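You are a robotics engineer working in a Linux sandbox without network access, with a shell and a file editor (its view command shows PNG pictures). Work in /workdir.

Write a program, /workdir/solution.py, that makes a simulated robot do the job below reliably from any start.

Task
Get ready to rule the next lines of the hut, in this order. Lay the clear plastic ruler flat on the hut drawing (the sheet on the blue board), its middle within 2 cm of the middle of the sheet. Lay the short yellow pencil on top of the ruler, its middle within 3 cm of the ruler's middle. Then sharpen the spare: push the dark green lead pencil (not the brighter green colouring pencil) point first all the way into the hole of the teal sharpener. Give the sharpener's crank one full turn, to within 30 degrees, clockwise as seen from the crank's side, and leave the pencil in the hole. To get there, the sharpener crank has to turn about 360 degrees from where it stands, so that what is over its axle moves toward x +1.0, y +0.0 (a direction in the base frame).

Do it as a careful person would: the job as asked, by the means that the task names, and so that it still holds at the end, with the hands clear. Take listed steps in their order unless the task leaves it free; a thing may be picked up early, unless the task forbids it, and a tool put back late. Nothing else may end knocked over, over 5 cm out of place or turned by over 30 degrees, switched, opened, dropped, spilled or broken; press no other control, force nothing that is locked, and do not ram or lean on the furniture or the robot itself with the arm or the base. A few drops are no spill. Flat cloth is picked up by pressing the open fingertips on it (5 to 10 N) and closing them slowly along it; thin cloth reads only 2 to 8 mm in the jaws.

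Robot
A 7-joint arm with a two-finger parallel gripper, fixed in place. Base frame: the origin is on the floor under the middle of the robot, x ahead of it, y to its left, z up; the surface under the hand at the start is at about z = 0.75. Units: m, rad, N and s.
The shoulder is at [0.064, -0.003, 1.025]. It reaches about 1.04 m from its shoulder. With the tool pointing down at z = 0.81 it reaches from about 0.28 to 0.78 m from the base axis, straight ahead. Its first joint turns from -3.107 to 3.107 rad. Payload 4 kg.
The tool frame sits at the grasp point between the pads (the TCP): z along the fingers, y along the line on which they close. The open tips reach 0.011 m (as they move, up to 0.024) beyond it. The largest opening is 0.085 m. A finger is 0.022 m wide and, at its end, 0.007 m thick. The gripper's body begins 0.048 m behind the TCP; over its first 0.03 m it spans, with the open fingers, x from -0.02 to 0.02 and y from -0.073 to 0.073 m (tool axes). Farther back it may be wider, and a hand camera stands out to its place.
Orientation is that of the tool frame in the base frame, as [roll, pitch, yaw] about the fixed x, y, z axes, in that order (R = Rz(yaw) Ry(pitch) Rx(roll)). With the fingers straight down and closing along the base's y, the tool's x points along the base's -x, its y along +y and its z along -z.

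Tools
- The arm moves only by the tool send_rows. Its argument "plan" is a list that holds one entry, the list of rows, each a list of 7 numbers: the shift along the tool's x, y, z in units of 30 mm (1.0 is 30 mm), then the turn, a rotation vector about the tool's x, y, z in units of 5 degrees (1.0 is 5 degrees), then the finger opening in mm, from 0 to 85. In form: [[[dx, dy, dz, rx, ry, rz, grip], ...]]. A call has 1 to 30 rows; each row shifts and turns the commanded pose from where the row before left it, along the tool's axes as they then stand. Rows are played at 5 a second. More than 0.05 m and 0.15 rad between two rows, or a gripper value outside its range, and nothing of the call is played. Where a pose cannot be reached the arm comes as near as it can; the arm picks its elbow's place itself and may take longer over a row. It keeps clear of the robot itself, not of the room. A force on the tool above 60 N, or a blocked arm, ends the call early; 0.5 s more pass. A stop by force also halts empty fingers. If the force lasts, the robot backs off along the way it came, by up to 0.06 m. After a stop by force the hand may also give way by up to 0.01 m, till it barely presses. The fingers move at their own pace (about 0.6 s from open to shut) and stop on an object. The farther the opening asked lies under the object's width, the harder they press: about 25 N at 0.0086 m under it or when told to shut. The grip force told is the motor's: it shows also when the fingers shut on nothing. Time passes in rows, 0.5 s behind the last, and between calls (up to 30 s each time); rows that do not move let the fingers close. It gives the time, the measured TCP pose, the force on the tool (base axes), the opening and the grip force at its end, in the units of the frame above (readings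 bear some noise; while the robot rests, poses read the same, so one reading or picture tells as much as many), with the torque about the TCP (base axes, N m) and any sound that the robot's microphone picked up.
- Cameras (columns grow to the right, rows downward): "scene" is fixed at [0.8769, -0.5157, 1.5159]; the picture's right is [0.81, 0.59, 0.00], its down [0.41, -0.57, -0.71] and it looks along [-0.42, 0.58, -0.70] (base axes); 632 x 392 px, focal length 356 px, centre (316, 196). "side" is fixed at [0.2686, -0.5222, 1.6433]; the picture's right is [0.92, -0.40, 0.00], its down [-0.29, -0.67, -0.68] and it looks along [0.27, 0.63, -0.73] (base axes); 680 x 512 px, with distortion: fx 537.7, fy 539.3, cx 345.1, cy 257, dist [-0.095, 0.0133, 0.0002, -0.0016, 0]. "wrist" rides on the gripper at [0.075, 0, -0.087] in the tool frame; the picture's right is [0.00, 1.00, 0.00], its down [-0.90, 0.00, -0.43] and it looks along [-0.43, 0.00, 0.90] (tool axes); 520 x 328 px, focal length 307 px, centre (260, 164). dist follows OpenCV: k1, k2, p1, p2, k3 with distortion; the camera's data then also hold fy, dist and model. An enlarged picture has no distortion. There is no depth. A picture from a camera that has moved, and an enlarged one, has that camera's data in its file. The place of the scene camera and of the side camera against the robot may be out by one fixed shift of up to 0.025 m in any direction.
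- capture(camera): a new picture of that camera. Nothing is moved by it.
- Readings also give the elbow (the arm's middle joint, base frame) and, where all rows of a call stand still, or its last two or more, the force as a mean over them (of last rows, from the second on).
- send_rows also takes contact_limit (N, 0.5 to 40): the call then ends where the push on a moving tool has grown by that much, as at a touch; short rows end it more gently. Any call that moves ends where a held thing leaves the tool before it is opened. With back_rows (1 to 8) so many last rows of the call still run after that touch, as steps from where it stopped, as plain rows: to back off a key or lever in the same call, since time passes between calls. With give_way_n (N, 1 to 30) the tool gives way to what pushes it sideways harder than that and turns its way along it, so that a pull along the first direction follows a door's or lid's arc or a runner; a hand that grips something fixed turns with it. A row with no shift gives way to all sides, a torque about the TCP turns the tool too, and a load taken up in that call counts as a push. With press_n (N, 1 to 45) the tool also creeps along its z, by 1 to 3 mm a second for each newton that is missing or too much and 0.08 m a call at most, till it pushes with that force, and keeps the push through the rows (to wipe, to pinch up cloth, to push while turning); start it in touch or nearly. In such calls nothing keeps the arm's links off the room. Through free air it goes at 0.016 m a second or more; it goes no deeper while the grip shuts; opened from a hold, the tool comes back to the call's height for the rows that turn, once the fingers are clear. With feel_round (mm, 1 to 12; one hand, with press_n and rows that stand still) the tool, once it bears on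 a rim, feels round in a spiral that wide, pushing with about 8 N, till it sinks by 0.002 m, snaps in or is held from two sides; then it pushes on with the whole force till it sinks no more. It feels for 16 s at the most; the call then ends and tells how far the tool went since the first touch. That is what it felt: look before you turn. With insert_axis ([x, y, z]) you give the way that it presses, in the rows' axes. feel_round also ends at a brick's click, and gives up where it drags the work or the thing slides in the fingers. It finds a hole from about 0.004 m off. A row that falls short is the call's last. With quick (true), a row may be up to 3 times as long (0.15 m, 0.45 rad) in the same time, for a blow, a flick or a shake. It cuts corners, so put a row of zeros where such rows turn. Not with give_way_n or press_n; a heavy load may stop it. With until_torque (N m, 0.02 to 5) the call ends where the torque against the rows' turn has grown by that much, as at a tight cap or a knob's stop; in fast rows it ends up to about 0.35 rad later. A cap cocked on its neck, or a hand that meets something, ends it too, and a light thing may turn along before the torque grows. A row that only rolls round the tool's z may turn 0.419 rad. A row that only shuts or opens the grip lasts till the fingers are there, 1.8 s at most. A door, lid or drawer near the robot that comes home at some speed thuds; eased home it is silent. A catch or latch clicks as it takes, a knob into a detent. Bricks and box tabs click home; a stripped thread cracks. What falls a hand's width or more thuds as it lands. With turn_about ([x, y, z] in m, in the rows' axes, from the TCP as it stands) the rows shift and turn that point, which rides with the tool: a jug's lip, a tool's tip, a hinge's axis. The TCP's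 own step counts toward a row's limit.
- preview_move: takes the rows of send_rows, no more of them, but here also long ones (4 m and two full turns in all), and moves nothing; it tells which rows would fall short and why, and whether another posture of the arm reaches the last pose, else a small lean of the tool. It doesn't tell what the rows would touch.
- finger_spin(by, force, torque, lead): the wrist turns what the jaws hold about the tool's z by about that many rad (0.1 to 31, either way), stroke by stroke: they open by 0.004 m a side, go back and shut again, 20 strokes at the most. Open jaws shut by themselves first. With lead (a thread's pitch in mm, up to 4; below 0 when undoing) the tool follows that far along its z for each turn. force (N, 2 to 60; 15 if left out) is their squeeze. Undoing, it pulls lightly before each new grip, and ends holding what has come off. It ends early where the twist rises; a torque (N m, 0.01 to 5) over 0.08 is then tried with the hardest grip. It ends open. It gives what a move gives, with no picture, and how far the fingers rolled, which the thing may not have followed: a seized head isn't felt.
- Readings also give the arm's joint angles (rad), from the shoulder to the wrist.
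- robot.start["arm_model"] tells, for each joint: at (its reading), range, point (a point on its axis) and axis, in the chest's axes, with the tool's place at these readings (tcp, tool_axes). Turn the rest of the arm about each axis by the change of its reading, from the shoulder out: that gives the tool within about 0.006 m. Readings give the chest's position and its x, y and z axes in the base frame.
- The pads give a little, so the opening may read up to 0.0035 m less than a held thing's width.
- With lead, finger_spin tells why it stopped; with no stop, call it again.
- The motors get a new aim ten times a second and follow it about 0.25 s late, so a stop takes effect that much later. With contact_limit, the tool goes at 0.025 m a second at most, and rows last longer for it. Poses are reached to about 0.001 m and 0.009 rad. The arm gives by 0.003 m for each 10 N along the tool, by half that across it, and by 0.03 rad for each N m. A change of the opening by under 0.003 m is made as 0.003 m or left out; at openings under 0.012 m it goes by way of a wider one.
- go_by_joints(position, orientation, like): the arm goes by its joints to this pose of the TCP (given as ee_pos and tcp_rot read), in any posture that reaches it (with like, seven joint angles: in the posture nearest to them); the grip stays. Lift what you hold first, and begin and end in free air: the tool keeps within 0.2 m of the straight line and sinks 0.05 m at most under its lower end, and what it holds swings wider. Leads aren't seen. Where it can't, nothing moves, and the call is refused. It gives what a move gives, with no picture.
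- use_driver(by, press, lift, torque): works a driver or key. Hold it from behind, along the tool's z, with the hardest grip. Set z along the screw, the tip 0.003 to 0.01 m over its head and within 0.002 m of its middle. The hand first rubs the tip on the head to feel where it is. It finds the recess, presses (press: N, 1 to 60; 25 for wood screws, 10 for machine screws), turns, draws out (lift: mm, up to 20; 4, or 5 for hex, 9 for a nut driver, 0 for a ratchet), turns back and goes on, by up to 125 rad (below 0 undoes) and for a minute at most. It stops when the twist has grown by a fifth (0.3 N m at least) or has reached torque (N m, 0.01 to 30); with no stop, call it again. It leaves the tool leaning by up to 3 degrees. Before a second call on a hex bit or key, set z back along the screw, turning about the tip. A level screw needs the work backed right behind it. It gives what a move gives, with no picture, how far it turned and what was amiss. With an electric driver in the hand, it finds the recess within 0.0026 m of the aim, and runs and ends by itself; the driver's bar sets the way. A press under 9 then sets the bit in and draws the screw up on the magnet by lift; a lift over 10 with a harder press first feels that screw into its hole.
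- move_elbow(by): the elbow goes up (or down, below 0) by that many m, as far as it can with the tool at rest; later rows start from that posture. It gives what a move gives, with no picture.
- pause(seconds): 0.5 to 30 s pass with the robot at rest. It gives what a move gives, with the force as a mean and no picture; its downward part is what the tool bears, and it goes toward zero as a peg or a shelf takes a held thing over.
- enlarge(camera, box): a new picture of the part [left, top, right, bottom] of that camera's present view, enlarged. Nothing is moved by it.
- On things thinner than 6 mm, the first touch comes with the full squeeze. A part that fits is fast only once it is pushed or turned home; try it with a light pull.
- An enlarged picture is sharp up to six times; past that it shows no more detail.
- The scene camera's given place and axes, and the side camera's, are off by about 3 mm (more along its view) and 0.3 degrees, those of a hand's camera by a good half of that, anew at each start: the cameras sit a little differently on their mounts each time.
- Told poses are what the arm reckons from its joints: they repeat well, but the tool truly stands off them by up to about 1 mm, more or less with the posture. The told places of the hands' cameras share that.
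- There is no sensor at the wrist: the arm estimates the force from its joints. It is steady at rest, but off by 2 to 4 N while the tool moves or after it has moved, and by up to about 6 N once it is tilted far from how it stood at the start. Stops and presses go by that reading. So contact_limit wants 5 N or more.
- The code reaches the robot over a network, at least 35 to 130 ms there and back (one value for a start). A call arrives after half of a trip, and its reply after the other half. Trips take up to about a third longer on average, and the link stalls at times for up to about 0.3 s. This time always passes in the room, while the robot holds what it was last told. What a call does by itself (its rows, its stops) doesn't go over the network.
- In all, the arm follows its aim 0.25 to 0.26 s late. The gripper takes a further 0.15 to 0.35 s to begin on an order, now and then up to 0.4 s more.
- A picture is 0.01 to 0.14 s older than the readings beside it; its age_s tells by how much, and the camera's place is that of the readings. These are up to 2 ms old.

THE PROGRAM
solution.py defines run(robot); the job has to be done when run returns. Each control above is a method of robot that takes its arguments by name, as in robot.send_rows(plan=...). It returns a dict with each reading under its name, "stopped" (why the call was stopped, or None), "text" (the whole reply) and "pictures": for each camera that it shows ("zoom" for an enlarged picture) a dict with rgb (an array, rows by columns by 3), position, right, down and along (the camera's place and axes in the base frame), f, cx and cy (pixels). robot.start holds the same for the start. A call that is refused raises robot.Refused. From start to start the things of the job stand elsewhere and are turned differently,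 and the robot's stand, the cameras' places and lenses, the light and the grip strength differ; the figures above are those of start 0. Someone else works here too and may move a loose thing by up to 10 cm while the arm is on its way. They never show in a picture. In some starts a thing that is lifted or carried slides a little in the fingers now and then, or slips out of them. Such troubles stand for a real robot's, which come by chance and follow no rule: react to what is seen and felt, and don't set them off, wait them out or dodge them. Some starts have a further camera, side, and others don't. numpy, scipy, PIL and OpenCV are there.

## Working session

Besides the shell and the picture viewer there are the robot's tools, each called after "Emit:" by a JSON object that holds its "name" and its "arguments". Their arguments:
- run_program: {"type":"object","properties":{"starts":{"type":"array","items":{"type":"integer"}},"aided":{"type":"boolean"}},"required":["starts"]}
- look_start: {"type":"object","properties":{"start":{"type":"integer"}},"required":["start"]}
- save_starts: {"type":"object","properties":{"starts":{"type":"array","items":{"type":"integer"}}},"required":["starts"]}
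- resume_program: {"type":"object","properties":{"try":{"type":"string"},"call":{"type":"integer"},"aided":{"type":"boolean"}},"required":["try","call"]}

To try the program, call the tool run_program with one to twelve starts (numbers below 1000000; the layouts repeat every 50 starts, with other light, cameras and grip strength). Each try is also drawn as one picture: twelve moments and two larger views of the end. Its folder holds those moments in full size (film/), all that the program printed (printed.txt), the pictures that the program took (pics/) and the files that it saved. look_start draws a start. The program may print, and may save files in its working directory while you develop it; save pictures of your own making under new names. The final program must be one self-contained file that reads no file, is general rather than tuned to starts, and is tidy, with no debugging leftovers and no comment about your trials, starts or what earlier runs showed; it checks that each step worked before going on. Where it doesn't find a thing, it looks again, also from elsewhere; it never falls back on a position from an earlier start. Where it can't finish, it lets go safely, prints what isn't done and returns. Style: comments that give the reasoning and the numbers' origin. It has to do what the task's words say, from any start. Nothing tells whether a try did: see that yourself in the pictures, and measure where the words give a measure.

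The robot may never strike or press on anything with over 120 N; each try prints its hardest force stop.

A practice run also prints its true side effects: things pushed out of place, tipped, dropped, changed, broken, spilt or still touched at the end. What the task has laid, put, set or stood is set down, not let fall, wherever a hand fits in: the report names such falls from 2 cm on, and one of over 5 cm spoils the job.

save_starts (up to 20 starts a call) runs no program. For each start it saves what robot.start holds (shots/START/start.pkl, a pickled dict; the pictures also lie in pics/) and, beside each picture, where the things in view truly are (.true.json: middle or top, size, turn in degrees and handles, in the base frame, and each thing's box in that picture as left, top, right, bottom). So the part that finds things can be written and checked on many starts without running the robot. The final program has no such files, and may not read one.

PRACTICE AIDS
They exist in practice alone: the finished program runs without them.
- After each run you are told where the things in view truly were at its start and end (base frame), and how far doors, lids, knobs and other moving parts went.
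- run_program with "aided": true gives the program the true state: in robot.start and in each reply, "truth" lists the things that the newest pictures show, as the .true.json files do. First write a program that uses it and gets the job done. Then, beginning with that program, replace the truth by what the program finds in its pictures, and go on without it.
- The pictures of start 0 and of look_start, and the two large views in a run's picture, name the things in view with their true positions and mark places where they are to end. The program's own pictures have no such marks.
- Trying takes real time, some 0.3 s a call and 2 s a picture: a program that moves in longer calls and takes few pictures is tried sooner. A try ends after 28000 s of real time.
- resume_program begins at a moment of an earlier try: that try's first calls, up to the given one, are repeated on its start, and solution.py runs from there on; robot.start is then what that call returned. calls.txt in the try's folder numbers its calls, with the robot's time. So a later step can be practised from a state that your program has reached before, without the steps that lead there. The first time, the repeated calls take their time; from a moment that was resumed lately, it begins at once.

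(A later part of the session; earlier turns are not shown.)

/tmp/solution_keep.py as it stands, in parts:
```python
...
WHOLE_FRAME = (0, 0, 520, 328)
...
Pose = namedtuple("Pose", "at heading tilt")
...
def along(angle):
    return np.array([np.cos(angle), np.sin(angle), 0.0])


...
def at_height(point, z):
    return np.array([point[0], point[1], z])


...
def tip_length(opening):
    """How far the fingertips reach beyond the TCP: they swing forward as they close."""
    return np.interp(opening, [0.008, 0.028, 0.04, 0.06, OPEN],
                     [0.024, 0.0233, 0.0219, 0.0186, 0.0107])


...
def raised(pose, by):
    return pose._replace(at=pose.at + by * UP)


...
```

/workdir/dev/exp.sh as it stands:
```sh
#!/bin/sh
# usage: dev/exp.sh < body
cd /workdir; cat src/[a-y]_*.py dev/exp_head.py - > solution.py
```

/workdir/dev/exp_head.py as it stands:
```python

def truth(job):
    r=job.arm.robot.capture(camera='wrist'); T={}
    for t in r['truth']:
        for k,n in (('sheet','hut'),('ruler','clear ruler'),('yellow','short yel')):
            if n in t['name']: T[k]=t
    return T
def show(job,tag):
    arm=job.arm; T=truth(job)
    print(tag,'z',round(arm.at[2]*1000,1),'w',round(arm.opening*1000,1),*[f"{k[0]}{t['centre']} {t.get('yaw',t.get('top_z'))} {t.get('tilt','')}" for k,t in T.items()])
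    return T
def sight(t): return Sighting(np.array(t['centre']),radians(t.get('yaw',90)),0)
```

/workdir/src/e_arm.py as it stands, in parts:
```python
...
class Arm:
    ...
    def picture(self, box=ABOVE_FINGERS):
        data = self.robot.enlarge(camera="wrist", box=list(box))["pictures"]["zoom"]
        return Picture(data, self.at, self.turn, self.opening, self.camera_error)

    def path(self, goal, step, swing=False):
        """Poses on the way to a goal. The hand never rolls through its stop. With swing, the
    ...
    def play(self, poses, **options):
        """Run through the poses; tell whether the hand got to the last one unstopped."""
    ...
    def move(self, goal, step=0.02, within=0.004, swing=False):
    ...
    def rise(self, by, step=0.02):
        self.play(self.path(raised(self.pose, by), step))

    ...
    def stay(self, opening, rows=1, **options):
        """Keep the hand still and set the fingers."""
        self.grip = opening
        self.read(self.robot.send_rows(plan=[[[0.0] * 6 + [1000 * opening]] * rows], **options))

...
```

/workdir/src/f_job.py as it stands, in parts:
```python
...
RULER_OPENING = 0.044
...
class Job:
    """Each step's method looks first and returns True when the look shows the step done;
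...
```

Emit:
{"name": "run_program", "arguments": {"starts": [401,451,501,551,445,495,545,595,435,485]}}

```text
start 401: the program ran to its end; ended at 235 s after 133 calls; force stops 0; side effects: none; picture: runs/058_start401/film.png
truly, at the start (base frame, m): clear ruler middle [0.265, 0.161, 0.751], turned 0.0 degrees; green writing pad top [0.61, 0.548, 0.763], turned -90.0 degrees; short yellow pencil middle [0.481, 0.532, 0.754], turned -90.0 degrees; green soft lead pencil middle [0.421, -0.016, 0.754], turned 83.0 degrees; hole of the pencil sharpener top [0.6, -0.146, 0.824], turned -90.0 degrees; sharpener crank middle [0.6, -0.197, 0.8], turned to 0.0 degrees (shut 0.0, open 360.0); long set square middle [0.549, -0.016, 0.751], turned -86.0 degrees; even-sided set square middle [0.633, 0.114, 0.751], turned -86.0 degrees; white eraser middle [0.53, 0.295, 0.756], turned -65.0 degrees; protractor middle [0.636, 0.247, 0.751], turned -98.0 degrees; shavings drawer middle [0.6, -0.136, 0.768], slid to 0.0 (shut 0.0, open 0.05); right table drawer middle [0.415, 0.12, 0.647], slid to 0.0 (shut 0.0, open 0.32); red coloured pencil middle [0.735, 0.169, 0.758], turned 89.0 degrees; orange coloured pencil middle [0.754, 0.162, 0.758], turned 90.0 degrees
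truly, at the end (base frame, m): clear ruler middle [0.604, 0.549, 0.764], turned 0.0 degrees; green writing pad top [0.61, 0.548, 0.763], turned -90.0 degrees; short yellow pencil middle [0.598, 0.544, 0.768], turned 179.0 degrees; green soft lead pencil middle [0.601, -0.071, 0.821], turned -91.0 degrees; hole of the pencil sharpener top [0.6, -0.146, 0.824], turned -90.0 degrees; sharpener crank middle [0.599, -0.197, 0.8], turned to 362.5 degrees (shut 0.0, open 360.0); long set square middle [0.549, -0.016, 0.751], turned -86.0 degrees; shavings drawer middle [0.6, -0.136, 0.768], slid to 0.0 (shut 0.0, open 0.05); even-sided set square middle [0.633, 0.114, 0.751], turned -86.0 degrees; green wax crayon middle [0.783, -0.036, 0.759], turned 0.0 degrees; red wax crayon middle [0.783, 0.01, 0.759], turned -2.0 degrees; brown wax crayon middle [0.783, -0.082, 0.759], turned 2.0 degrees; yellow wax crayon middle [0.787, -0.013, 0.759], turned 2.0 degrees; blue wax crayon middle [0.787, -0.059, 0.759], turned -2.0 degrees; orange crayon tray middle [0.785, -0.05, 0.757], turned -90.0 degrees; pink wax crayon middle [0.787, -0.105, 0.759], turned 0.0 degrees
truly, parts that move: sharpener crank turns from 0 (shut) to 360 (open) degrees: 0 at the start, -4.7 to 362.5 on the way, 362.5 at the end; shavings drawer slides from 0 (shut) to 50 (open) mm: 0 at the start, 0 to 0 on the way, 0 at the end; right table drawer slides from 0 (shut) to 320 (open) mm: 0 at the start, 0 to 0 on the way, 0 at the end; lamp shade turns from -50 (shut) to 50 (open) degrees: -0 at the start, -0 to -0 on the way, -0 at the end; ink pad lid turns from 0 (shut) to 170 (open) degrees: 170 at the start, 170 to 170 on the way, 170 at the end
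Done. The ruler lies 2 mm from the sheet's middle and the yellow pencil 4 mm from the ruler's; the green pencil is all the way in and the crank has turned 363 degrees.

start 451: the program ran to its end; ended at 254 s after 137 calls; force stops 0; side effects: none; picture: runs/058_start451/film.png
truly, at the start (base frame, m): clear ruler middle [0.265, 0.161, 0.751], turned 0.0 degrees; green writing pad top [0.61, 0.548, 0.763], turned -90.0 degrees; short yellow pencil middle [0.481, 0.532, 0.754], turned -90.0 degrees; green soft lead pencil middle [0.421, -0.016, 0.754], turned 83.0 degrees; hole of the pencil sharpener top [0.6, -0.146, 0.824], turned -90.0 degrees; sharpener crank middle [0.6, -0.197, 0.8], turned to 0.0 degrees (shut 0.0, open 360.0); white eraser middle [0.53, 0.295, 0.756], turned -65.0 degrees; even-sided set square middle [0.633, 0.114, 0.751], turned -86.0 degrees; protractor middle [0.636, 0.247, 0.751], turned -98.0 degrees; long set square middle [0.549, -0.016, 0.751], turned -86.0 degrees
truly, at the end (base frame, m): clear ruler middle [0.605, 0.548, 0.764], turned 0.0 degrees; green writing pad top [0.61, 0.548, 0.763], turned -90.0 degrees; short yellow pencil middle [0.6, 0.547, 0.769], turned 179.0 degrees; green soft lead pencil middle [0.6, -0.071, 0.821], turned -91.0 degrees; hole of the pencil sharpener top [0.6, -0.146, 0.824], turned -90.0 degrees; sharpener crank middle [0.599, -0.197, 0.8], turned to 363.4 degrees (shut 0.0, open 360.0); long set square middle [0.549, -0.016, 0.751], turned -86.0 degrees; shavings drawer middle [0.6, -0.136, 0.768], slid to 0.0 (shut 0.0, open 0.05); even-sided set square middle [0.633, 0.114, 0.751], turned -86.0 degrees; green wax crayon middle [0.783, -0.036, 0.759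], turned 0.0 degrees; red wax crayon middle [0.783, 0.01, 0.759], turned -2.0 degrees; yellow wax crayon middle [0.787, -0.013, 0.759], turned 2.0 degrees; brown wax crayon middle [0.783, -0.082, 0.759], turned 2.0 degrees; blue wax crayon middle [0.787, -0.059, 0.759], turned -2.0 degrees; orange crayon tray middle [0.785, -0.05, 0.757], turned -90.0 degrees; pink wax crayon middle [0.787, -0.105, 0.759], turned 0.0 degrees
truly, parts that move: sharpener crank turns from 0 (shut) to 360 (open) degrees: 0 at the start, 0 to 363.4 on the way, 363.4 at the end; right table drawer slides from 0 (shut) to 320 (open) mm: 0 at the start, 0 to 0 on the way, 0 at the end; lamp shade turns from -50 (shut) to 50 (open) degrees: -0 at the start, -0 to -0 on the way, -0 at the end; shavings drawer slides from 0 (shut) to 50 (open) mm: 0 at the start, 0 to 0 on the way, 0 at the end; ink pad lid turns from 0 (shut) to 170 (open) degrees: 170 at the start, 170 to 170 on the way, 170 at the end
Done. The ruler lies 3 mm from the sheet's middle and the yellow pencil 2 mm from the ruler's; the green pencil is all the way in and the crank has turned 363 degrees.

start 501: the program ran to its end; ended at 178 s after 108 calls; force stops 0; side effects: blank sheet on the floor; lap board was pushed out of place; drawing was pushed out of place; blank sheet was pushed out of place; picture: runs/058_start501/film.png
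truly, at the start (base frame, m): clear ruler middle [0.265, 0.161, 0.751], turned 0.0 degrees; green writing pad top [0.61, 0.548, 0.763], turned -90.0 degrees; short yellow pencil middle [0.481, 0.532, 0.754], turned -90.0 degrees; green soft lead pencil middle [0.421, -0.016, 0.754], turned 83.0 degrees; hole of the pencil sharpener top [0.6, -0.146, 0.824], turned -90.0 degrees; sharpener crank middle [0.6, -0.197, 0.8], turned to 0.0 degrees (shut 0.0, open 360.0)
truly, at the end (base frame, m): clear ruler middle [0.606, 0.552, 0.756], turned 0.0 degrees; green writing pad top [0.788, 0.578, 0.763], turned -87.0 degrees; short yellow pencil middle [0.481, 0.532, 0.754], turned -90.0 degrees; green soft lead pencil middle [0.421, -0.016, 0.754], turned 83.0 degrees; hole of the pencil sharpener top [0.6, -0.146, 0.824], turned -90.0 degrees; sharpener crank middle [0.6, -0.197, 0.8], turned to 0.0 degrees (shut 0.0, open 360.0); lamp shade middle [0.634, 0.592, 1.272], turned to -0.0 degrees (shut -50.0, open 50.0); white eraser middle [0.53, 0.295, 0.756], turned -65.0 degrees; protractor middle [0.636, 0.247, 0.751], turned -98.0 degrees; drawing of the hut middle [0.781, 0.58, 0.763], its own corners [[0.894, 0.437, 0.763], [0.878, 0.734, 0.763], [0.669, 0.723, 0.763], [0.684, 0.426, 0.763]], 100% lying open; green writing pad middle [0.788, 0.578, 0.761], turned 96.0 degrees; even-sided set square middle [0.633, 0.114, 0.751], turned -86.0 degrees; blue lap board middle [0.794, 0.58, 0.755], turned 94.0 degrees; red coloured pencil middle [0.735, 0.169, 0.758], turned 89.0 degrees; orange coloured pencil middle [0.754, 0.162, 0.758], turned 90.0 degrees
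truly, parts that move: sharpener crank turns from 0 (shut) to 360 (open) degrees: 0 at the start, 0 to 0 on the way, 0 at the end; lamp shade turns from -50 (shut) to 50 (open) degrees: -0 at the start, -0 to -0 on the way, -0 at the end; shavings drawer slides from 0 (shut) to 50 (open) mm: 0 at the start, 0 to 0 on the way, 0 at the end; ink pad lid turns from 0 (shut) to 170 (open) degrees: 170 at the start, 170 to 170 on the way, 170 at the end
Stopped: the ruler fell where it cannot be taken. Not done: lay the ruler on the drawing; lay the yellow pencil on the ruler; push the green pencil into the sharpener; turn the crank; check the ruler; check the yellow pencil; check the green pencil

start 551: the program ran to its end; ended at 262 s after 140 calls; force stops 0; side effects: none; picture: runs/058_start551/film.png
truly, at the start (base frame, m): clear ruler middle [0.265, 0.161, 0.751], turned 0.0 degrees; green writing pad top [0.61, 0.548, 0.763], turned -90.0 degrees; short yellow pencil middle [0.481, 0.532, 0.754], turned -90.0 degrees; green soft lead pencil middle [0.421, -0.016, 0.754], turned 83.0 degrees; hole of the pencil sharpener top [0.6, -0.146, 0.824], turned -90.0 degrees; sharpener crank middle [0.6, -0.197, 0.8], turned to 0.0 degrees (shut 0.0, open 360.0); shavings drawer middle [0.6, -0.136, 0.768], slid to 0.0 (shut 0.0, open 0.05); long set square middle [0.549, -0.016, 0.751], turned -86.0 degrees
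truly, at the end (base frame, m): clear ruler middle [0.604, 0.55, 0.764], turned 0.0 degrees; green writing pad top [0.61, 0.548, 0.763], turned -90.0 degrees; short yellow pencil middle [0.598, 0.551, 0.768], turned 179.0 degrees; green soft lead pencil middle [0.6, -0.071, 0.821], turned -90.0 degrees; hole of the pencil sharpener top [0.6, -0.146, 0.824], turned -90.0 degrees; sharpener crank middle [0.599, -0.197, 0.8], turned to 362.4 degrees (shut 0.0, open 360.0); long set square middle [0.549, -0.016, 0.751], turned -86.0 degrees; shavings drawer middle [0.6, -0.136, 0.768], slid to 0.0 (shut 0.0, open 0.05); even-sided set square middle [0.633, 0.114, 0.751], turned -86.0 degrees; green wax crayon middle [0.783, -0.036, 0.759], turned 0.0 degrees; red wax crayon middle [0.783, 0.01, 0.759], turned -2.0 degrees; yellow wax crayon middle [0.787, -0.013, 0.759], turned 2.0 degrees; brown wax crayon middle [0.783, -0.082, 0.759], turned 2.0 degrees; blue wax crayon middle [0.787, -0.059, 0.759], turned -2.0 degrees; orange crayon tray middle [0.785, -0.05, 0.757], turned -90.0 degrees; pink wax crayon middle [0.787, -0.105, 0.759], turned 0.0 degrees
truly, parts that move: sharpener crank turns from 0 (shut) to 360 (open) degrees: 0 at the start, -1.3 to 362.7 on the way, 362.4 at the end; shavings drawer slides from 0 (shut) to 50 (open) mm: 0 at the start, 0 to 0 on the way, 0 at the end; ink pad lid turns from 0 (shut) to 170 (open) degrees: 170 at the start, 170 to 170 on the way, 170 at the end; lamp shade turns from -50 (shut) to 50 (open) degrees: -0 at the start, -0 to -0 on the way, -0 at the end
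Done. The ruler lies 4 mm from the sheet's middle and the yellow pencil 3 mm from the ruler's; the green pencil is all the way in and the crank has turned 363 degrees.

start 445: the program ran to its end; ended at 218 s after 132 calls; force stops 0; side effects: none; picture: runs/058_start445/film.png
truly, at the start (base frame, m): clear ruler middle [0.337, 0.278, 0.751], turned 0.0 degrees; green writing pad top [0.66, 0.548, 0.763], turned -90.0 degrees; short yellow pencil middle [0.527, 0.525, 0.754], turned -90.0 degrees; green soft lead pencil middle [0.466, 0.394, 0.754], turned -98.0 degrees; hole of the pencil sharpener top [0.65, -0.146, 0.824], turned -90.0 degrees; sharpener crank middle [0.65, -0.197, 0.8], turned to 0.0 degrees (shut 0.0, open 360.0); long set square middle [0.599, -0.016, 0.751], turned -86.0 degrees; shavings drawer middle [0.65, -0.136, 0.768], slid to 0.0 (shut 0.0, open 0.05); even-sided set square middle [0.683, 0.114, 0.751], turned -86.0 degrees; white eraser middle [0.58, 0.295, 0.756], turned -65.0 degrees; protractor middle [0.686, 0.247, 0.751], turned -98.0 degrees
truly, at the end (base frame, m): clear ruler middle [0.657, 0.554, 0.764], turned 1.0 degrees; green writing pad top [0.66, 0.548, 0.763], turned -90.0 degrees; short yellow pencil middle [0.652, 0.551, 0.768], turned -180.0 degrees; green soft lead pencil middle [0.651, -0.071, 0.821], turned -91.0 degrees; hole of the pencil sharpener top [0.65, -0.146, 0.824], turned -90.0 degrees; sharpener crank middle [0.649, -0.197, 0.8], turned to 363.3 degrees (shut 0.0, open 360.0); long set square middle [0.599, -0.016, 0.751], turned -86.0 degrees; shavings drawer middle [0.65, -0.136, 0.768], slid to 0.0 (shut 0.0, open 0.05); even-sided set square middle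 [0.683, 0.114, 0.751], turned -86.0 degrees; green wax crayon middle [0.833, -0.036, 0.759], turned 0.0 degrees; red wax crayon middle [0.833, 0.01, 0.759], turned -2.0 degrees; brown wax crayon middle [0.833, -0.082, 0.759], turned 2.0 degrees; yellow wax crayon middle [0.837, -0.013, 0.759], turned 2.0 degrees; blue wax crayon middle [0.837, -0.059, 0.759], turned -2.0 degrees; orange crayon tray middle [0.835, -0.05, 0.757], turned -90.0 degrees; pink wax crayon middle [0.837, -0.105, 0.759], turned 0.0 degrees
truly, parts that move: sharpener crank turns from 0 (shut) to 360 (open) degrees: 0 at the start, -1.6 to 363.7 on the way, 363.3 at the end; shavings drawer slides from 0 (shut) to 50 (open) mm: 0 at the start, 0 to 0 on the way, 0 at the end; lamp shade turns from -50 (shut) to 50 (open) degrees: -0 at the start, -0 to -0 on the way, -0 at the end
Done. The ruler lies 1 mm from the sheet's middle and the yellow pencil 2 mm from the ruler's; the green pencil is all the way in and the crank has turned 363 degrees.

start 495: the program ran to its end; ended at 234 s after 135 calls; force stops 0; side effects: none; picture: runs/058_start495/film.png
truly, at the start (base frame, m): clear ruler middle [0.337, 0.278, 0.751], turned 0.0 degrees; green writing pad top [0.66, 0.548, 0.763], turned -90.0 degrees; short yellow pencil middle [0.527, 0.525, 0.754], turned -90.0 degrees; green soft lead pencil middle [0.466, 0.394, 0.754], turned -98.0 degrees; hole of the pencil sharpener top [0.65, -0.146, 0.824], turned -90.0 degrees; sharpener crank middle [0.65, -0.197, 0.8], turned to 0.0 degrees (shut 0.0, open 360.0)
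truly, at the end (base frame, m): clear ruler middle [0.656, 0.549, 0.764], turned 0.0 degrees; green writing pad top [0.66, 0.548, 0.763], turned -90.0 degrees; short yellow pencil middle [0.65, 0.549, 0.768], turned 179.0 degrees; green soft lead pencil middle [0.649, -0.071, 0.821], turned -89.0 degrees; hole of the pencil sharpener top [0.65, -0.146, 0.824], turned -90.0 degrees; sharpener crank middle [0.648, -0.197, 0.8], turned to 365.7 degrees (shut 0.0, open 360.0); long set square middle [0.599, -0.016, 0.751], turned -86.0 degrees; shavings drawer middle [0.65, -0.136, 0.768], slid to 0.0 (shut 0.0, open 0.05); even-sided set square middle [0.683, 0.114, 0.751], turned -86.0 degrees; green wax crayon middle [0.833, -0.036, 0.759], turned 0.0 degrees; red wax crayon middle [0.833, 0.01, 0.759], turned -2.0 degrees; brown wax crayon middle [0.833, -0.082, 0.759], turned 2.0 degrees; yellow wax crayon middle [0.837, -0.013, 0.759], turned 2.0 degrees; blue wax crayon middle [0.837, -0.059, 0.759], turned -2.0 degrees; orange crayon tray middle [0.835, -0.05, 0.757], turned -90.0 degrees; pink wax crayon middle [0.837, -0.105, 0.759], turned 0.0 degrees
truly, parts that move: sharpener crank turns from 0 (shut) to 360 (open) degrees: 0 at the start, 0 to 366 on the way, 365.7 at the end; right table drawer slides from 0 (shut) to 320 (open) mm: 0 at the start, 0 to 0 on the way, 0 at the end; shavings drawer slides from 0 (shut) to 50 (open) mm: 0 at the start, 0 to 0 on the way, 0 at the end; ink pad lid turns from 0 (shut) to 170 (open) degrees: 170 at the start, 170 to 170 on the way, 170 at the end; lamp shade turns from -50 (shut) to 50 (open) degrees: -0 at the start, -0 to -0 on the way, -0 at the end
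Done. The ruler lies 1 mm from the sheet's middle and the yellow pencil 3 mm from the ruler's; the green pencil is all the way in and the crank has turned 366 degrees.

start 545: the program ran to its end; ended at 221 s after 135 calls; force stops 0; side effects: none; picture: runs/058_start545/film.png
truly, at the start (base frame, m): clear ruler middle [0.337, 0.278, 0.751], turned 0.0 degrees; green writing pad top [0.66, 0.548, 0.763], turned -90.0 degrees; short yellow pencil middle [0.527, 0.525, 0.754], turned -90.0 degrees; green soft lead pencil middle [0.466, 0.394, 0.754], turned -98.0 degrees; hole of the pencil sharpener top [0.65, -0.146, 0.824], turned -90.0 degrees; sharpener crank middle [0.65, -0.197, 0.8], turned to 0.0 degrees (shut 0.0, open 360.0); long set square middle [0.599, -0.016, 0.751], turned -86.0 degrees; shavings drawer middle [0.65, -0.136, 0.768], slid to 0.0 (shut 0.0, open 0.05)
truly, at the end (base frame, m): clear ruler middle [0.652, 0.549, 0.764], turned 0.0 degrees; green writing pad top [0.66, 0.548, 0.763], turned -90.0 degrees; short yellow pencil middle [0.643, 0.552, 0.768], turned 180.0 degrees; green soft lead pencil middle [0.649, -0.071, 0.821], turned -89.0 degrees; hole of the pencil sharpener top [0.65, -0.146, 0.824], turned -90.0 degrees; sharpener crank middle [0.648, -0.197, 0.8], turned to 363.5 degrees (shut 0.0, open 360.0); long set square middle [0.599, -0.016, 0.751], turned -86.0 degrees; shavings drawer middle [0.65, -0.136, 0.768], slid to 0.0 (shut 0.0, open 0.05); even-sided set square middle [0.683, 0.114, 0.751], turned -86.0 degrees; green wax crayon middle [0.833, -0.036, 0.759], turned 0.0 degrees; red wax crayon middle [0.833, 0.01, 0.759], turned -2.0 degrees; yellow wax crayon middle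 [0.837, -0.013, 0.759], turned 2.0 degrees; brown wax crayon middle [0.833, -0.082, 0.759], turned 2.0 degrees; blue wax crayon middle [0.837, -0.059, 0.759], turned -2.0 degrees; orange crayon tray middle [0.835, -0.05, 0.757], turned -90.0 degrees; pink wax crayon middle [0.837, -0.105, 0.759], turned 0.0 degrees
truly, parts that move: sharpener crank turns from 0 (shut) to 360 (open) degrees: 0 at the start, 0 to 363.5 on the way, 363.5 at the end; shavings drawer slides from 0 (shut) to 50 (open) mm: 0 at the start, 0 to 0 on the way, 0 at the end; ink pad lid turns from 0 (shut) to 170 (open) degrees: 170 at the start, 170 to 170 on the way, 170 at the end; lamp shade turns from -50 (shut) to 50 (open) degrees: -0 at the start, -0 to -0 on the way, -0 at the end
Done. The ruler lies 3 mm from the sheet's middle and the yellow pencil 1 mm from the ruler's; the green pencil is all the way in and the crank has turned 363 degrees.

start 595: the program ran to its end; ended at 238 s after 138 calls; force stops 0; side effects: none; picture: runs/058_start595/film.png
truly, at the start (base frame, m): clear ruler middle [0.337, 0.278, 0.751], turned 0.0 degrees; green writing pad top [0.66, 0.548, 0.763], turned -90.0 degrees; short yellow pencil middle [0.527, 0.525, 0.754], turned -90.0 degrees; green soft lead pencil middle [0.466, 0.394, 0.754], turned -98.0 degrees; hole of the pencil sharpener top [0.65, -0.146, 0.824], turned -90.0 degrees; sharpener crank middle [0.65, -0.197, 0.8], turned to 0.0 degrees (shut 0.0, open 360.0); long set square middle [0.599, -0.016, 0.751], turned -86.0 degrees; shavings drawer middle [0.65, -0.136, 0.768], slid to 0.0 (shut 0.0, open 0.05); even-sided set square middle [0.683, 0.114, 0.751], turned -86.0 degrees; white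 eraser middle [0.58, 0.295, 0.756], turned -65.0 degrees; protractor middle [0.686, 0.247, 0.751], turned -98.0 degrees
truly, at the end (base frame, m): clear ruler middle [0.656, 0.555, 0.765], turned 0.0 degrees; green writing pad top [0.66, 0.548, 0.763], turned -90.0 degrees; short yellow pencil middle [0.65, 0.552, 0.769], turned -179.0 degrees; green soft lead pencil middle [0.65, -0.071, 0.821], turned -90.0 degrees; hole of the pencil sharpener top [0.65, -0.146, 0.824], turned -90.0 degrees; sharpener crank middle [0.649, -0.197, 0.8], turned to 361.5 degrees (shut 0.0, open 360.0); long set square middle [0.599, -0.016, 0.751], turned -86.0 degrees; shavings drawer middle [0.65, -0.136, 0.768], slid to 0.0 (shut 0.0, open 0.05); even-sided set square middle [0.683, 0.114, 0.751], turned -86.0 degrees; green wax crayon middle [0.833, -0.036, 0.759], turned 0.0 degrees; red wax crayon middle [0.833, 0.01, 0.759], turned -2.0 degrees; brown wax crayon middle [0.833, -0.082, 0.759], turned 2.0 degrees; yellow wax crayon middle [0.837, -0.013, 0.759], turned 2.0 degrees; blue wax crayon middle [0.837, -0.059, 0.759], turned -2.0 degrees; orange crayon tray middle [0.835, -0.05, 0.757], turned -90.0 degrees; pink wax crayon middle [0.837, -0.105, 0.759], turned 0.0 degrees
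truly, parts that move: sharpener crank turns from 0 (shut) to 360 (open) degrees: 0 at the start, -2.1 to 361.9 on the way, 361.5 at the end; shavings drawer slides from 0 (shut) to 50 (open) mm: 0 at the start, 0 to 0 on the way, 0 at the end; lamp shade turns from -50 (shut) to 50 (open) degrees: -0 at the start, -0 to -0 on the way, -0 at the end
Done. The ruler lies 4 mm from the sheet's middle and the yellow pencil 2 mm from the ruler's; the green pencil is all the way in and the crank has turned 363 degrees.

start 435: the program ran to its end; ended at 242 s after 146 calls; force stops 0; side effects: none; picture: runs/058_start435/film.png
truly, at the start (base frame, m): clear ruler middle [0.356, 0.226, 0.751], turned 0.0 degrees; green writing pad top [0.61, 0.498, 0.763], turned -90.0 degrees; short yellow pencil middle [0.463, 0.472, 0.754], turned -90.0 degrees; green soft lead pencil middle [0.492, 0.111, 0.754], turned 68.0 degrees; hole of the pencil sharpener top [0.6, -0.196, 0.824], turned -90.0 degrees; sharpener crank middle [0.6, -0.247, 0.8], turned to 0.0 degrees (shut 0.0, open 360.0); shavings drawer middle [0.6, -0.186, 0.768], slid to 0.0 (shut 0.0, open 0.05); long set square middle [0.549, -0.066, 0.751], turned -86.0 degrees
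truly, at the end (base frame, m): clear ruler middle [0.604, 0.502, 0.764], turned 0.0 degrees; green writing pad top [0.61, 0.498, 0.763], turned -90.0 degrees; short yellow pencil middle [0.613, 0.506, 0.768], turned 1.0 degrees; green soft lead pencil middle [0.601, -0.121, 0.821], turned -91.0 degrees; hole of the pencil sharpener top [0.6, -0.196, 0.824], turned -90.0 degrees; sharpener crank middle [0.599, -0.247, 0.8], turned to 362.5 degrees (shut 0.0, open 360.0); long set square middle [0.549, -0.066, 0.751], turned -86.0 degrees; shavings drawer middle [0.6, -0.186, 0.768], slid to 0.0 (shut 0.0, open 0.05); even-sided set square middle [0.633, 0.065, 0.751], turned -86.0 degrees; green wax crayon middle [0.783, -0.086, 0.759], turned 0.0 degrees; red wax crayon middle [0.783, -0.04, 0.759], turned -2.0 degrees; yellow wax crayon middle [0.787, -0.063, 0.759], turned 2.0 degrees; blue wax crayon middle [0.787, -0.109, 0.759], turned -2.0 degrees; brown wax crayon middle [0.783, -0.132, 0.759], turned 2.0 degrees; orange crayon tray middle [0.785, -0.1, 0.757], turned -90.0 degrees; pink wax crayon middle [0.787, -0.155, 0.759], turned 0.0 degrees
truly, parts that move: sharpener crank turns from 0 (shut) to 360 (open) degrees: 0 at the start, -3.1 to 362.7 on the way, 362.5 at the end; shavings drawer slides from 0 (shut) to 50 (open) mm: 0 at the start, 0 to 0 on the way, 0 at the end; ink pad lid turns from 0 (shut) to 170 (open) degrees: 170 at the start, 170 to 170 on the way, 170 at the end; right table drawer slides from 0 (shut) to 320 (open) mm: 0 at the start, 0 to 0 on the way, 0 at the end; lamp shade turns from -50 (shut) to 50 (open) degrees: -0 at the start, -0 to -0 on the way, -0 at the end
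Done. The ruler lies 3 mm from the sheet's middle and the yellow pencil 3 mm from the ruler's; the green pencil is all the way in and the crank has turned 363 degrees.

start 485: the program ran to its end; ended at 542 s after 344 calls; force stops 0; side effects: none; picture: runs/058_start485/film.png
truly, at the start (base frame, m): clear ruler middle [0.356, 0.226, 0.751], turned 0.0 degrees; green writing pad top [0.61, 0.498, 0.763], turned -90.0 degrees; short yellow pencil middle [0.463, 0.472, 0.754], turned -90.0 degrees; green soft lead pencil middle [0.492, 0.111, 0.754], turned 68.0 degrees; hole of the pencil sharpener top [0.6, -0.196, 0.824], turned -90.0 degrees; sharpener crank middle [0.6, -0.247, 0.8], turned to 0.0 degrees (shut 0.0, open 360.0)
truly, at the end (base frame, m): clear ruler middle [0.602, 0.503, 0.764], turned 0.0 degrees; green writing pad top [0.61, 0.498, 0.763], turned -90.0 degrees; short yellow pencil middle [0.609, 0.5, 0.768], turned 2.0 degrees; green soft lead pencil middle [0.485, 0.112, 0.754], turned 67.0 degrees; hole of the pencil sharpener top [0.6, -0.196, 0.824], turned -90.0 degrees; sharpener crank middle [0.6, -0.247, 0.8], turned to 0.0 degrees (shut 0.0, open 360.0); even-sided set square middle [0.633, 0.064, 0.751], turned -86.0 degrees; white eraser middle [0.53, 0.245, 0.756], turned -65.0 degrees; long set square middle [0.549, -0.066, 0.751], turned -86.0 degrees; protractor middle [0.636, 0.197, 0.751], turned -98.0 degrees; red coloured pencil middle [0.735, 0.119, 0.758], turned 89.0 degrees; orange coloured pencil middle [0.754, 0.112, 0.758], turned 90.0 degrees; green coloured pencil middle [0.773, 0.116, 0.758], turned 91.0 degrees; wooden pencil tray middle [0.785, 0.115, 0.756], turned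 -90.0 degrees; blue coloured pencil middle [0.792, 0.119, 0.758], turned 89.0 degrees; shavings drawer middle [0.6, -0.186, 0.768], slid to 0.0 (shut 0.0, open 0.05)
truly, parts that move: sharpener crank turns from 0 (shut) to 360 (open) degrees: 0 at the start, 0 to 0 on the way, 0 at the end; ink pad lid turns from 0 (shut) to 170 (open) degrees: 170 at the start, 170 to 170 on the way, 170 at the end; shavings drawer slides from 0 (shut) to 50 (open) mm: 0 at the start, 0 to 0 on the way, 0 at the end; lamp shade turns from -50 (shut) to 50 (open) degrees: -0 at the start, -0 to -0 on the way, -0 at the end
Stopped: the pencil does not go into the hole. Not done: push the green pencil into the sharpener; turn the crank; check the ruler; check the yellow pencil; check the green pencil
```

```bash
cd /workdir; python br.py runs/058*; awk '/^\* carry_ruler/{n++} n>=1' runs/058_start501/log.txt | cut -c1-175 | head -90
```

```text
058_start401 survey sh measure sh ru slide ru carry ru sh ye take ye out=None@85 gr take out=-49 turn turn ru sh ye out=-50
058_start435 survey sh measure sh ru slide ru carry ru sh ye take !!66:it is no longer where it was ye take ye out=None@98 gr take out=-49 turn turn ru sh ye out=-49
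058_start445 survey sh measure sh ru slide ru carry ru sh ye take ye out=None@84 gr take out=-49 turn turn ru sh ye out=-49
058_start451 survey sh measure sh ru slide ru carry ru sh ye take ye out=None@84 gr take out=-49 turn turn ru sh ye out=-49
058_start485 survey sh measure sh ru slide ru carry STOP50:row 6: the held thing left the too !!50:it slipped out of the fingers ru slide !!60:it is no longer where it was ru slide ru carry ru sh ye take ye out=None@121 gr take !!149:the pencil does not go into the  out=None@154 gr take !!182:the pencil does not go into the  out=None@187 gr take !!213:the pencil does not go into the  out=None@218 gr take !!246:the pencil does not go into the  out=None@251 gr take !!277:the pencil does not go into the  out=None@282 gr take !!310:the pencil does not go into the  out=None@315 gr take !!341:the pencil does not go into the 
058_start495 survey sh measure sh ru slide ru carry ru sh ye take ye out=None@87 gr take out=-49 turn turn ru sh ye out=-49
058_start501 survey sh measure sh ru slide ru carry ru@60(0.83 [0, 0]) sh !!64:the ruler fell where it cannot b ru slide !!69:it is no longer where it was ru slide !!79:the ruler does not lie flat ru sh !!86:the ruler fell where it cannot b ru slide !!91:it is no longer where it was ru slide !!101:the ruler does not lie flat ru sh !!108:the ruler fell where it cannot b
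058_start545 survey sh measure sh ru slide ru carry ru sh ye take ye out=None@84 gr take out=-48 turn turn ru sh ye out=-49
058_start551 survey sh measure sh ru slide ru carry ru sh ye take ye out=None@85 gr take out=-49 turn turn ru sh ye out=-49
058_start595 survey sh measure sh ru slide ru carry ru sh ye take ye out=None@85 gr take out=-49 turn turn ru sh ye out=-49
* carry_ruler
  43 73s send 8 [0.1649 0.2582 0.8281] F [ 2  0 -1] w 44.2 q [ 1.6  0.3  0.3  2.4 -0.   0.4 -1.1] 
  44 74s send 2 [0.1642 0.2573 0.789 ] F [ 0 -1  3] w 44.2 q [ 1.5  0.5  0.3  2.4 -0.1  0.2 -1.1] 
  45 74s send 1 [0.1648 0.2585 0.788 ] F [0 0 2] w 44.2 q [ 1.5  0.5  0.3  2.4 -0.1  0.2 -1.1] 
  46 pic
= low ruler score (np.float32(4.8020043), array([0.2169, 0.2611, 0.751 ]), np.float64(0.08726646259971457))
= confirm True
  47 77s send 10 conta=5 [0.1653 0.2587 0.7696] F [ 2 -1  1] w 44.2 q [ 1.5  0.5  0.2  2.4 -0.1  0.1 -1.1] 
= feel 1.0
  48 79s send 1 [0.1653 0.2586 0.7696] F [ 2 -1  1] w 27.5 q [ 1.5  0.5  0.2  2.4 -0.1  0.1 -1.1] 
  49 81s send 6 [0.1651 0.2583 0.8095] F [ 0  0 -2] w 27.5 q [ 1.5  0.4  0.3  2.4 -0.1  0.3 -1.1] 
  50 85s send 17 [0.4386 0.5518 0.8072] F [-1 -1 -2] w 27.5 q [ 1.1  1.   0.2  0.9 -0.1  1.1 -0.9] 
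  51 87s send 4 [0.5394 0.5532 0.8118] F [ 0  0 -1] w 27.5 q [ 0.9  1.2  0.2  0.5 -0.1  1.4 -0.8] 
  52 88s send 3 [0.5375 0.5536 0.7946] F [-1 -1  1] w 27.5 q [ 0.9  1.3  0.2  0.5 -0.1  1.3 -0.8] 
  53 89s send 1 [0.5383 0.5529 0.7949] F [-1 -1  1] w 27.5 q [ 0.9  1.3  0.2  0.5 -0.1  1.3 -0.8] 
  54 91s send 7 conta=5 [0.539  0.5524 0.7824] F [0 0 2] w 27.5 q [ 0.9  1.3  0.2  0.5 -0.2  1.3 -0.8] 
= feel -4.9
  55 92s send 1 [0.5384 0.5522 0.7842] F [1 0 0] w 27.5 q [ 0.9  1.3  0.2  0.5 -0.2  1.3 -0.8] 
  56 93s send 1 [0.5385 0.5524 0.7845] F [1 0 0] w 35.5 q [ 0.9  1.3  0.2  0.5 -0.2  1.3 -0.8] 
  57 94s send 4 [0.5386 0.5524 0.8101] F [ 0 -1  0] w 35.5 q [ 0.9  1.3  0.2  0.4 -0.2  1.4 -0.8] 
* lay_ruler
  58 97s send 5 [0.4605 0.4626 0.8295] F [ 2  0 -1] w 85.1 q [ 1.   0.9  0.2  1.2 -0.1  1.  -0.8] 
  59 99s send 7 [0.5482 0.4958 0.9492] F [-1  1  0] w 85.1 q [ 0.8  0.7 -0.   1.2  0.   0.8 -0. ] 
  60 pic
= find ruler [0.6058 0.5533 0.764 ] 0.5 doubt 0.83
  61 102s send 7 [0.441  0.386  1.1112] F [-1  2  1] w 85.1 q [ 0.8  0.1 -0.   1.8 -0.   0.5  0. ] 
  62 pic
  63 104s send 4 [0.5616 0.4066 1.0637] F [ 0  2 -1] w 85.1 q [ 0.7  0.3 -0.   1.8 -0.   0.2  0. ] 
  64 pic
= find sheet [0.7793 0.5817 0.763 ] 93.3 doubt 0.22
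TROUBLE the ruler fell where it cannot be taken
* let_go
* lay_ruler
  65 106s send 5 [0.5733 0.5209 0.9482] F [-1  0  0] w 85.1 q [ 0.8  0.9  0.   0.7  0.   1.3 -0. ] 
  66 pic
= find ruler [0.6008 0.5508 0.751 ] -0.0 doubt 0.75
* slide_ruler
  67 112s send 7 [0.6056 0.5498 0.826 ] F [-1  2  0] w 8.0 q [ 1.   1.2  0.3  0.7  0.1  1.  -1. ] 
  68 113s send 2 [0.6052 0.551  0.7903] F [0 3 0] w 8.0 q [ 1.   1.2  0.3  0.7  0.1  1.  -1. ] 
  69 pic
TROUBLE it is no longer where it was
* let_go
  70 114s send 1 [0.6053 0.5505 0.791 ] F [ 1  3 -1] w 16.0 q [ 1.   1.2  0.3  0.7  0.1  1.  -1. ] 
  71 116s send 4 [0.6055 0.5507 0.8155] F [ 0  0 -1] w 16.0 q [ 1.   1.2  0.3  0.7  0.1  1.  -1. ] 
  72 117s send 4 [0.6056 0.5513 0.8761] F [1 1 0] w 16.0 q [ 1.   1.1  0.3  0.6  0.1  1.1 -0.9] 
* lay_ruler
  73 119s send 7 [0.5724 0.5173 0.9469] F [1 1 1] w 84.8 q [ 0.8  0.9 -0.   0.7 -0.   1.2  0. ] 
  74 pic
= find ruler [0.6012 0.55   0.751 ] 0.5 doubt 0.76
* slide_ruler
  75 125s send 7 [0.6058 0.5491 0.8282] F [-1  2  0] w 9.0 q [ 1.   1.2  0.3  0.7  0.1  1.  -1. ] 
  76 126s send 2 [0.6049 0.5496 0.7899] F [-1  1 -1] w 9.0 q [ 1.   1.2  0.4  0.7  0.   1.  -1. ] 
  77 pic
= confirm False
  78 128s send 8 conta=5 [0.606  0.5501 0.7838] F [-1  0  0] w 9.0 q [ 1.   1.2  0.4  0.8  0.   0.9 -1. ] stopped in row 7: the force on the tool changed by as much a
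  79 129s send 5 conta=5 [0.6058 0.5502 0.7837] F [-1  1  0] w 9.0 q [ 1.   1.2  0.4  0.8  0.   0.9 -1. ] stopped in row 4: the force on the tool changed by as much a
= feel 5.3
TROUBLE the ruler does not lie flat
* let_go
  80 130s send 1 [0.6059 0.5502 0.7838] F [ 0  1 -1] w 16.6 q [ 1.   1.2  0.4  0.8  0.   0.9 -1. ] 
  81 132s send 4 [0.6056 0.5499 0.8087] F [0 1 0] w 16.6 q [ 1.   1.2  0.4  0.7  0.   1.  -0.9] 
  82 133s send 4 [0.6066 0.55   0.8687] F [ 0  0 -1] w 16.6 q [ 1.   1.1  0.4  0.7  0.   1.1 -0.9] 
* lay_ruler
  83 136s send 7 [0.572  0.518  0.9473] F [0 1 1] w 84.8 q [ 0.8  0.9  0.   0.7 -0.   1.2  0. ] 
  84 pic
= find ruler [0.6013 0.5512 0.751 ] 0.5 doubt 0.76
  85 139s send 5 [0.5626 0.4069 1.0756] F [-2  4  0] w 84.8 q [ 0.7  0.3  0.   1.7 -0.   0.2  0. ] 
  86 pic
= find sheet [0.7791 0.5819 0.763 ] 93.3 doubt 0.22
TROUBLE the ruler fell where it cannot be taken
* let_go
* lay_ruler
  87 142s send 6 [0.5677 0.5165 0.9484] F [ 0  1 -3] w 84.8 q [ 0.8  0.9  0.   0.7 -0.   1.2  0. ] 
  88 pic
= find ruler [0.6013 0.5512 0.751 ] 0.5 doubt 0.78
* slide_ruler
  89 149s send 7 [0.6055 0.552  0.8275] F [ 0  1 -1] w 8.3 q [ 1.   1.2  0.4  0.7  0.   1.  -0.9] 
  90 150s send 2 [0.6064 0.5513 0.7899] F [-1  0  0] w 8.3 q [ 1.   1.2  0.4  0.7  0.   0.9 -1. ] 
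  91 pic
TROUBLE it is no longer where it was
* let_go
  92 151s send 1 [0.6063 0.5511 0.7911] F [0 0 0] w 16.3 q [ 1.   1.2  0.4  0.7  0.   0.9 -1. ] 
  93 152s send 4 [0.6056 0.5514 0.8156] F [1 1 0] w 16.3 q [ 1.   1.2  0.4  0.7  0.   1.  -1. ] 
  94 154s send 4 [0.6054 0.5521 0.8752] F [-1  1 -1] w 16.3 q [ 1.   1.1  0.4  0.7  0.   1.1 -0.9] 
* lay_ruler
  95 157s send 7 [0.5735 0.5174 0.9462] F [ 1  2 -1] w 85.1 q [ 0.8  0.9  0.   0.7 -0.   1.2  0. ] 
  96 pic
= find ruler [0.6009 0.5513 0.751 ] -0.0 doubt 0.76
* slide_ruler
  97 164s send 7 [0.6064 0.5509 0.8292] F [-2  1  0] w 8.3 q [ 1.   1.2  0.4  0.7  0.   1.  -1. ] 
```

View /workdir/runs/058_start501/film.png

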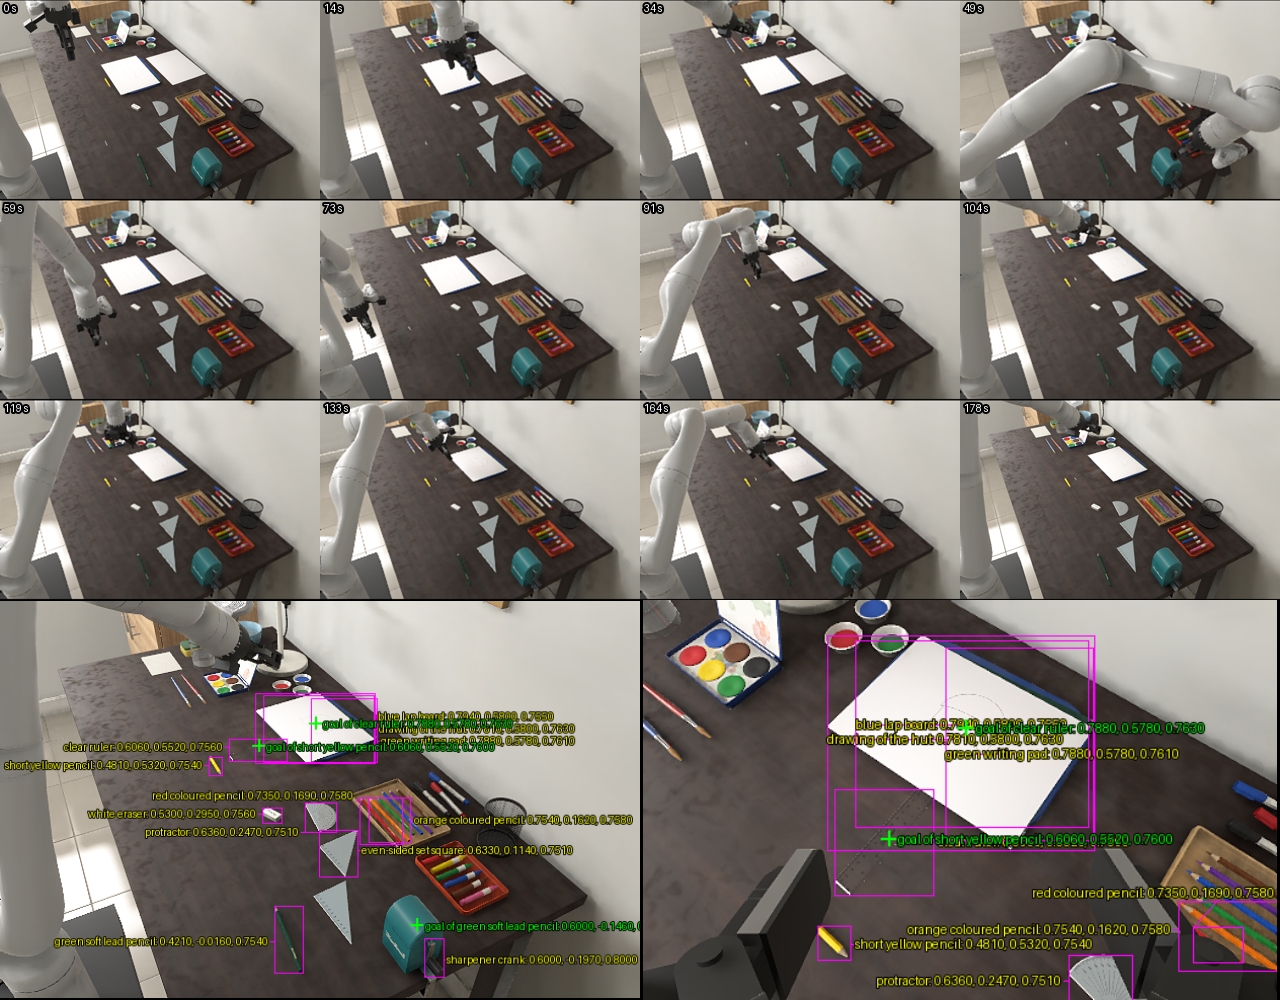

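```bash
cd /workdir; dev/exp.sh <<'E'
def run(robot):
    job=Job(robot); arm=job.arm; arm.grip=0
    def sh(tag):
        T=truth(job); t=T['ruler']; print(tag,arm.at.round(3),t['centre'],t['yaw'],t['tilt'],t['foot_top_z'],T.get('sheet',{}).get('centre')); arm.picture(WHOLE_FRAME)
    print(np.degrees(arm.pose[1:]))
    sh('grasped'); arm.rise(0.04,0.007); sh('risen')
    goal=Pose(np.array([0.4386,0.5518,0.8095]),0.0,arm.pose.tilt)
    P=arm.path(goal,0.025,True)
    for k in range(0,len(P),4):
        arm.play(P[k:k+4]); sh(k)
E
```

```text
(no output)
```

Emit:
{"name": "resume_program", "arguments": {"try": "058_start501", "call": 48, "aided": true}}

```text
start 501: the program ran to its end; ended at 88 s after 20 calls; force stops 0; side effects: lap board was pushed out of place; drawing was pushed out of place; ruler is still touched; ruler doesn't lie flat; picture: runs/059_start501/film.png
truly, at the start (base frame, m): clear ruler middle [0.265, 0.161, 0.751], turned 0.0 degrees; green writing pad top [0.61, 0.548, 0.763], turned -90.0 degrees; short yellow pencil middle [0.481, 0.532, 0.754], turned -90.0 degrees; green soft lead pencil middle [0.421, -0.016, 0.754], turned 83.0 degrees; hole of the pencil sharpener top [0.6, -0.146, 0.824], turned -90.0 degrees; sharpener crank middle [0.6, -0.197, 0.8], turned to 0.0 degrees (shut 0.0, open 360.0)
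truly, at the end (base frame, m): clear ruler middle [0.505, 0.551, 0.775], turned 0.0 degrees; green writing pad top [0.685, 0.571, 0.763], turned -91.0 degrees; short yellow pencil middle [0.481, 0.532, 0.754], turned -90.0 degrees; green soft lead pencil middle [0.421, -0.016, 0.754], turned 83.0 degrees; hole of the pencil sharpener top [0.6, -0.146, 0.824], turned -90.0 degrees; sharpener crank middle [0.6, -0.197, 0.8], turned to 0.0 degrees (shut 0.0, open 360.0); drawing of the hut middle [0.681, 0.573, 0.763], its own corners [[0.784, 0.423, 0.763], [0.788, 0.72, 0.763], [0.578, 0.723, 0.763], [0.574, 0.426, 0.763]], 100% lying open; green writing pad middle [0.685, 0.571, 0.761], turned 92.0 degrees; blue lap board middle [0.695, 0.572, 0.755], turned 90.0 degrees; white eraser middle [0.53, 0.295, 0.756], turned -65.0 degrees; protractor middle [0.636, 0.247, 0.751], turned -98.0 degrees; art brush middle [0.515, 0.95, 0.755], turned -91.0 degrees; art brush middle [0.555, 0.95, 0.755], turned -88.0 degrees; watercolour box middle [0.655, 0.935, 0.757], turned -90.0 degrees
truly, parts that move: sharpener crank turns from 0 (shut) to 360 (open) degrees: 0 at the start, 0 to 0 on the way, 0 at the end; lamp shade turns from -50 (shut) to 50 (open) degrees: -0 at the start, -0 to -0 on the way, -0 at the end; shavings drawer slides from 0 (shut) to 50 (open) mm: 0 at the start, 0 to 0 on the way, 0 at the end
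[4.69469503 6.01605893]
grasped [0.165 0.258 0.77 ] [0.232, 0.263, 0.751] 5.0 0 [0.75, 0.752] None
risen [0.166 0.259 0.809] [0.231, 0.264, 0.775] 5.0 12 [0.758, 0.792] None
0 [0.214 0.34  0.809] [0.28, 0.343, 0.774] 4.0 12 [0.757, 0.791] [0.605, 0.55, 0.763]
4 [0.272 0.412 0.809] [0.338, 0.414, 0.775] 2.0 12 [0.757, 0.792] [0.605, 0.55, 0.763]
8 [0.34 0.48 0.81] [0.406, 0.481, 0.775] 2.0 12 [0.758, 0.792] [0.605, 0.55, 0.763]
12 [0.418 0.538 0.809] [0.484, 0.538, 0.774] 0.0 13 [0.756, 0.792] [0.66, 0.567, 0.763]
16 [0.439 0.552 0.81 ] [0.505, 0.551, 0.775] 0.0 12 [0.757, 0.792] [0.681, 0.573, 0.763]
```

```bash
cd /workdir; dev/exp.sh <<'E'
def run(robot):
    job=Job(robot); arm=job.arm; arm.grip=RULER_OPENING
    base=arm.pose; r0=sight(truth(job)['ruler'])
    for d,b in ((2,0),(0,0),(1,0),(-1,0),(-2,0),(0,0),(0,3),(2,3),(0,-3),(4,0),(2,6)):
        r=sight(truth(job)['ruler'])
        take=base._replace(at=base.at+at_height(r.middle-r0.middle,-d/1000)-b/1000*along(base.heading))
        arm.grip=RULER_OPENING; arm.move(raised(take,0.01),0.005,within=0.0005); arm.move(take,0.003,within=0.0004); z=arm.at[2]
        back=(r.middle-arm.at-tip_length(0.028)*arm.turn[:,2])@along(base.heading)
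        arm.stay(0); arm.rise(0.04,0.007); t=truth(job)['ruler']
        print(f'deeper {d} z {z*1000:.1f} back {back*1000:.1f} w {arm.opening*1000:.1f} droop',t['tilt'],t['foot_top_z'])
        arm.move(raised(take,0.001),0.007,within=0.001); arm.stay(RULER_OPENING)
E
```

```text
(no output)
```

Emit:
{"name": "resume_program", "arguments": {"try": "058_start501", "call": 47, "aided": true}}

```text
start 501: the program ran to its end; ended at 207 s after 131 calls; force stops 0; side effects: clear ruler was let fall 3 cm into its place; picture: runs/060_start501/film.png
truly, at the start (base frame, m): clear ruler middle [0.265, 0.161, 0.751], turned 0.0 degrees; green writing pad top [0.61, 0.548, 0.763], turned -90.0 degrees; short yellow pencil middle [0.481, 0.532, 0.754], turned -90.0 degrees; green soft lead pencil middle [0.421, -0.016, 0.754], turned 83.0 degrees; hole of the pencil sharpener top [0.6, -0.146, 0.824], turned -90.0 degrees; sharpener crank middle [0.6, -0.197, 0.8], turned to 0.0 degrees (shut 0.0, open 360.0)
truly, at the end (base frame, m): clear ruler middle [0.215, 0.269, 0.751], turned 46.0 degrees; green writing pad top [0.61, 0.548, 0.763], turned -90.0 degrees; short yellow pencil middle [0.481, 0.532, 0.754], turned -90.0 degrees; green soft lead pencil middle [0.421, -0.016, 0.754], turned 83.0 degrees; hole of the pencil sharpener top [0.6, -0.146, 0.824], turned -90.0 degrees; sharpener crank middle [0.6, -0.197, 0.8], turned to 0.0 degrees (shut 0.0, open 360.0); white eraser middle [0.53, 0.295, 0.756], turned -65.0 degrees
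truly, parts that move: sharpener crank turns from 0 (shut) to 360 (open) degrees: 0 at the start, 0 to 0 on the way, 0 at the end; lamp shade turns from -50 (shut) to 50 (open) degrees: -0 at the start, -0 to -0 on the way, -0 at the end; shavings drawer slides from 0 (shut) to 50 (open) mm: 0 at the start, 0 to 0 on the way, 0 at the end
deeper 2 z 768.1 back 64.5 w 27.5 droop 12 [0.758, 0.794]
deeper 0 z 769.8 back 64.3 w 28.2 droop 1 [0.79, 0.792]
deeper 1 z 769.2 back 64.4 w 27.5 droop 1 [0.789, 0.792]
deeper -1 z 771.2 back 65.0 w 28.2 droop 1 [0.789, 0.791]
deeper -2 z 772.1 back 64.1 w 28.2 droop 0 [0.79, 0.792]
deeper 0 z 770.7 back 64.5 w 27.5 droop 15 [0.75, 0.793]
deeper 0 z 769.6 back 67.7 w 0.0 droop 0 [0.75, 0.752]
deeper 2 z 767.8 back 67.5 w 0.0 droop 0 [0.75, 0.752]
deeper 0 z 770.1 back 61.3 w 0.0 droop 0 [0.75, 0.752]
deeper 4 z 765.4 back 64.4 w 0.0 droop 0 [0.75, 0.752]
deeper 2 z 768.4 back 70.0 w 0.0 droop 0 [0.75, 0.752]
```

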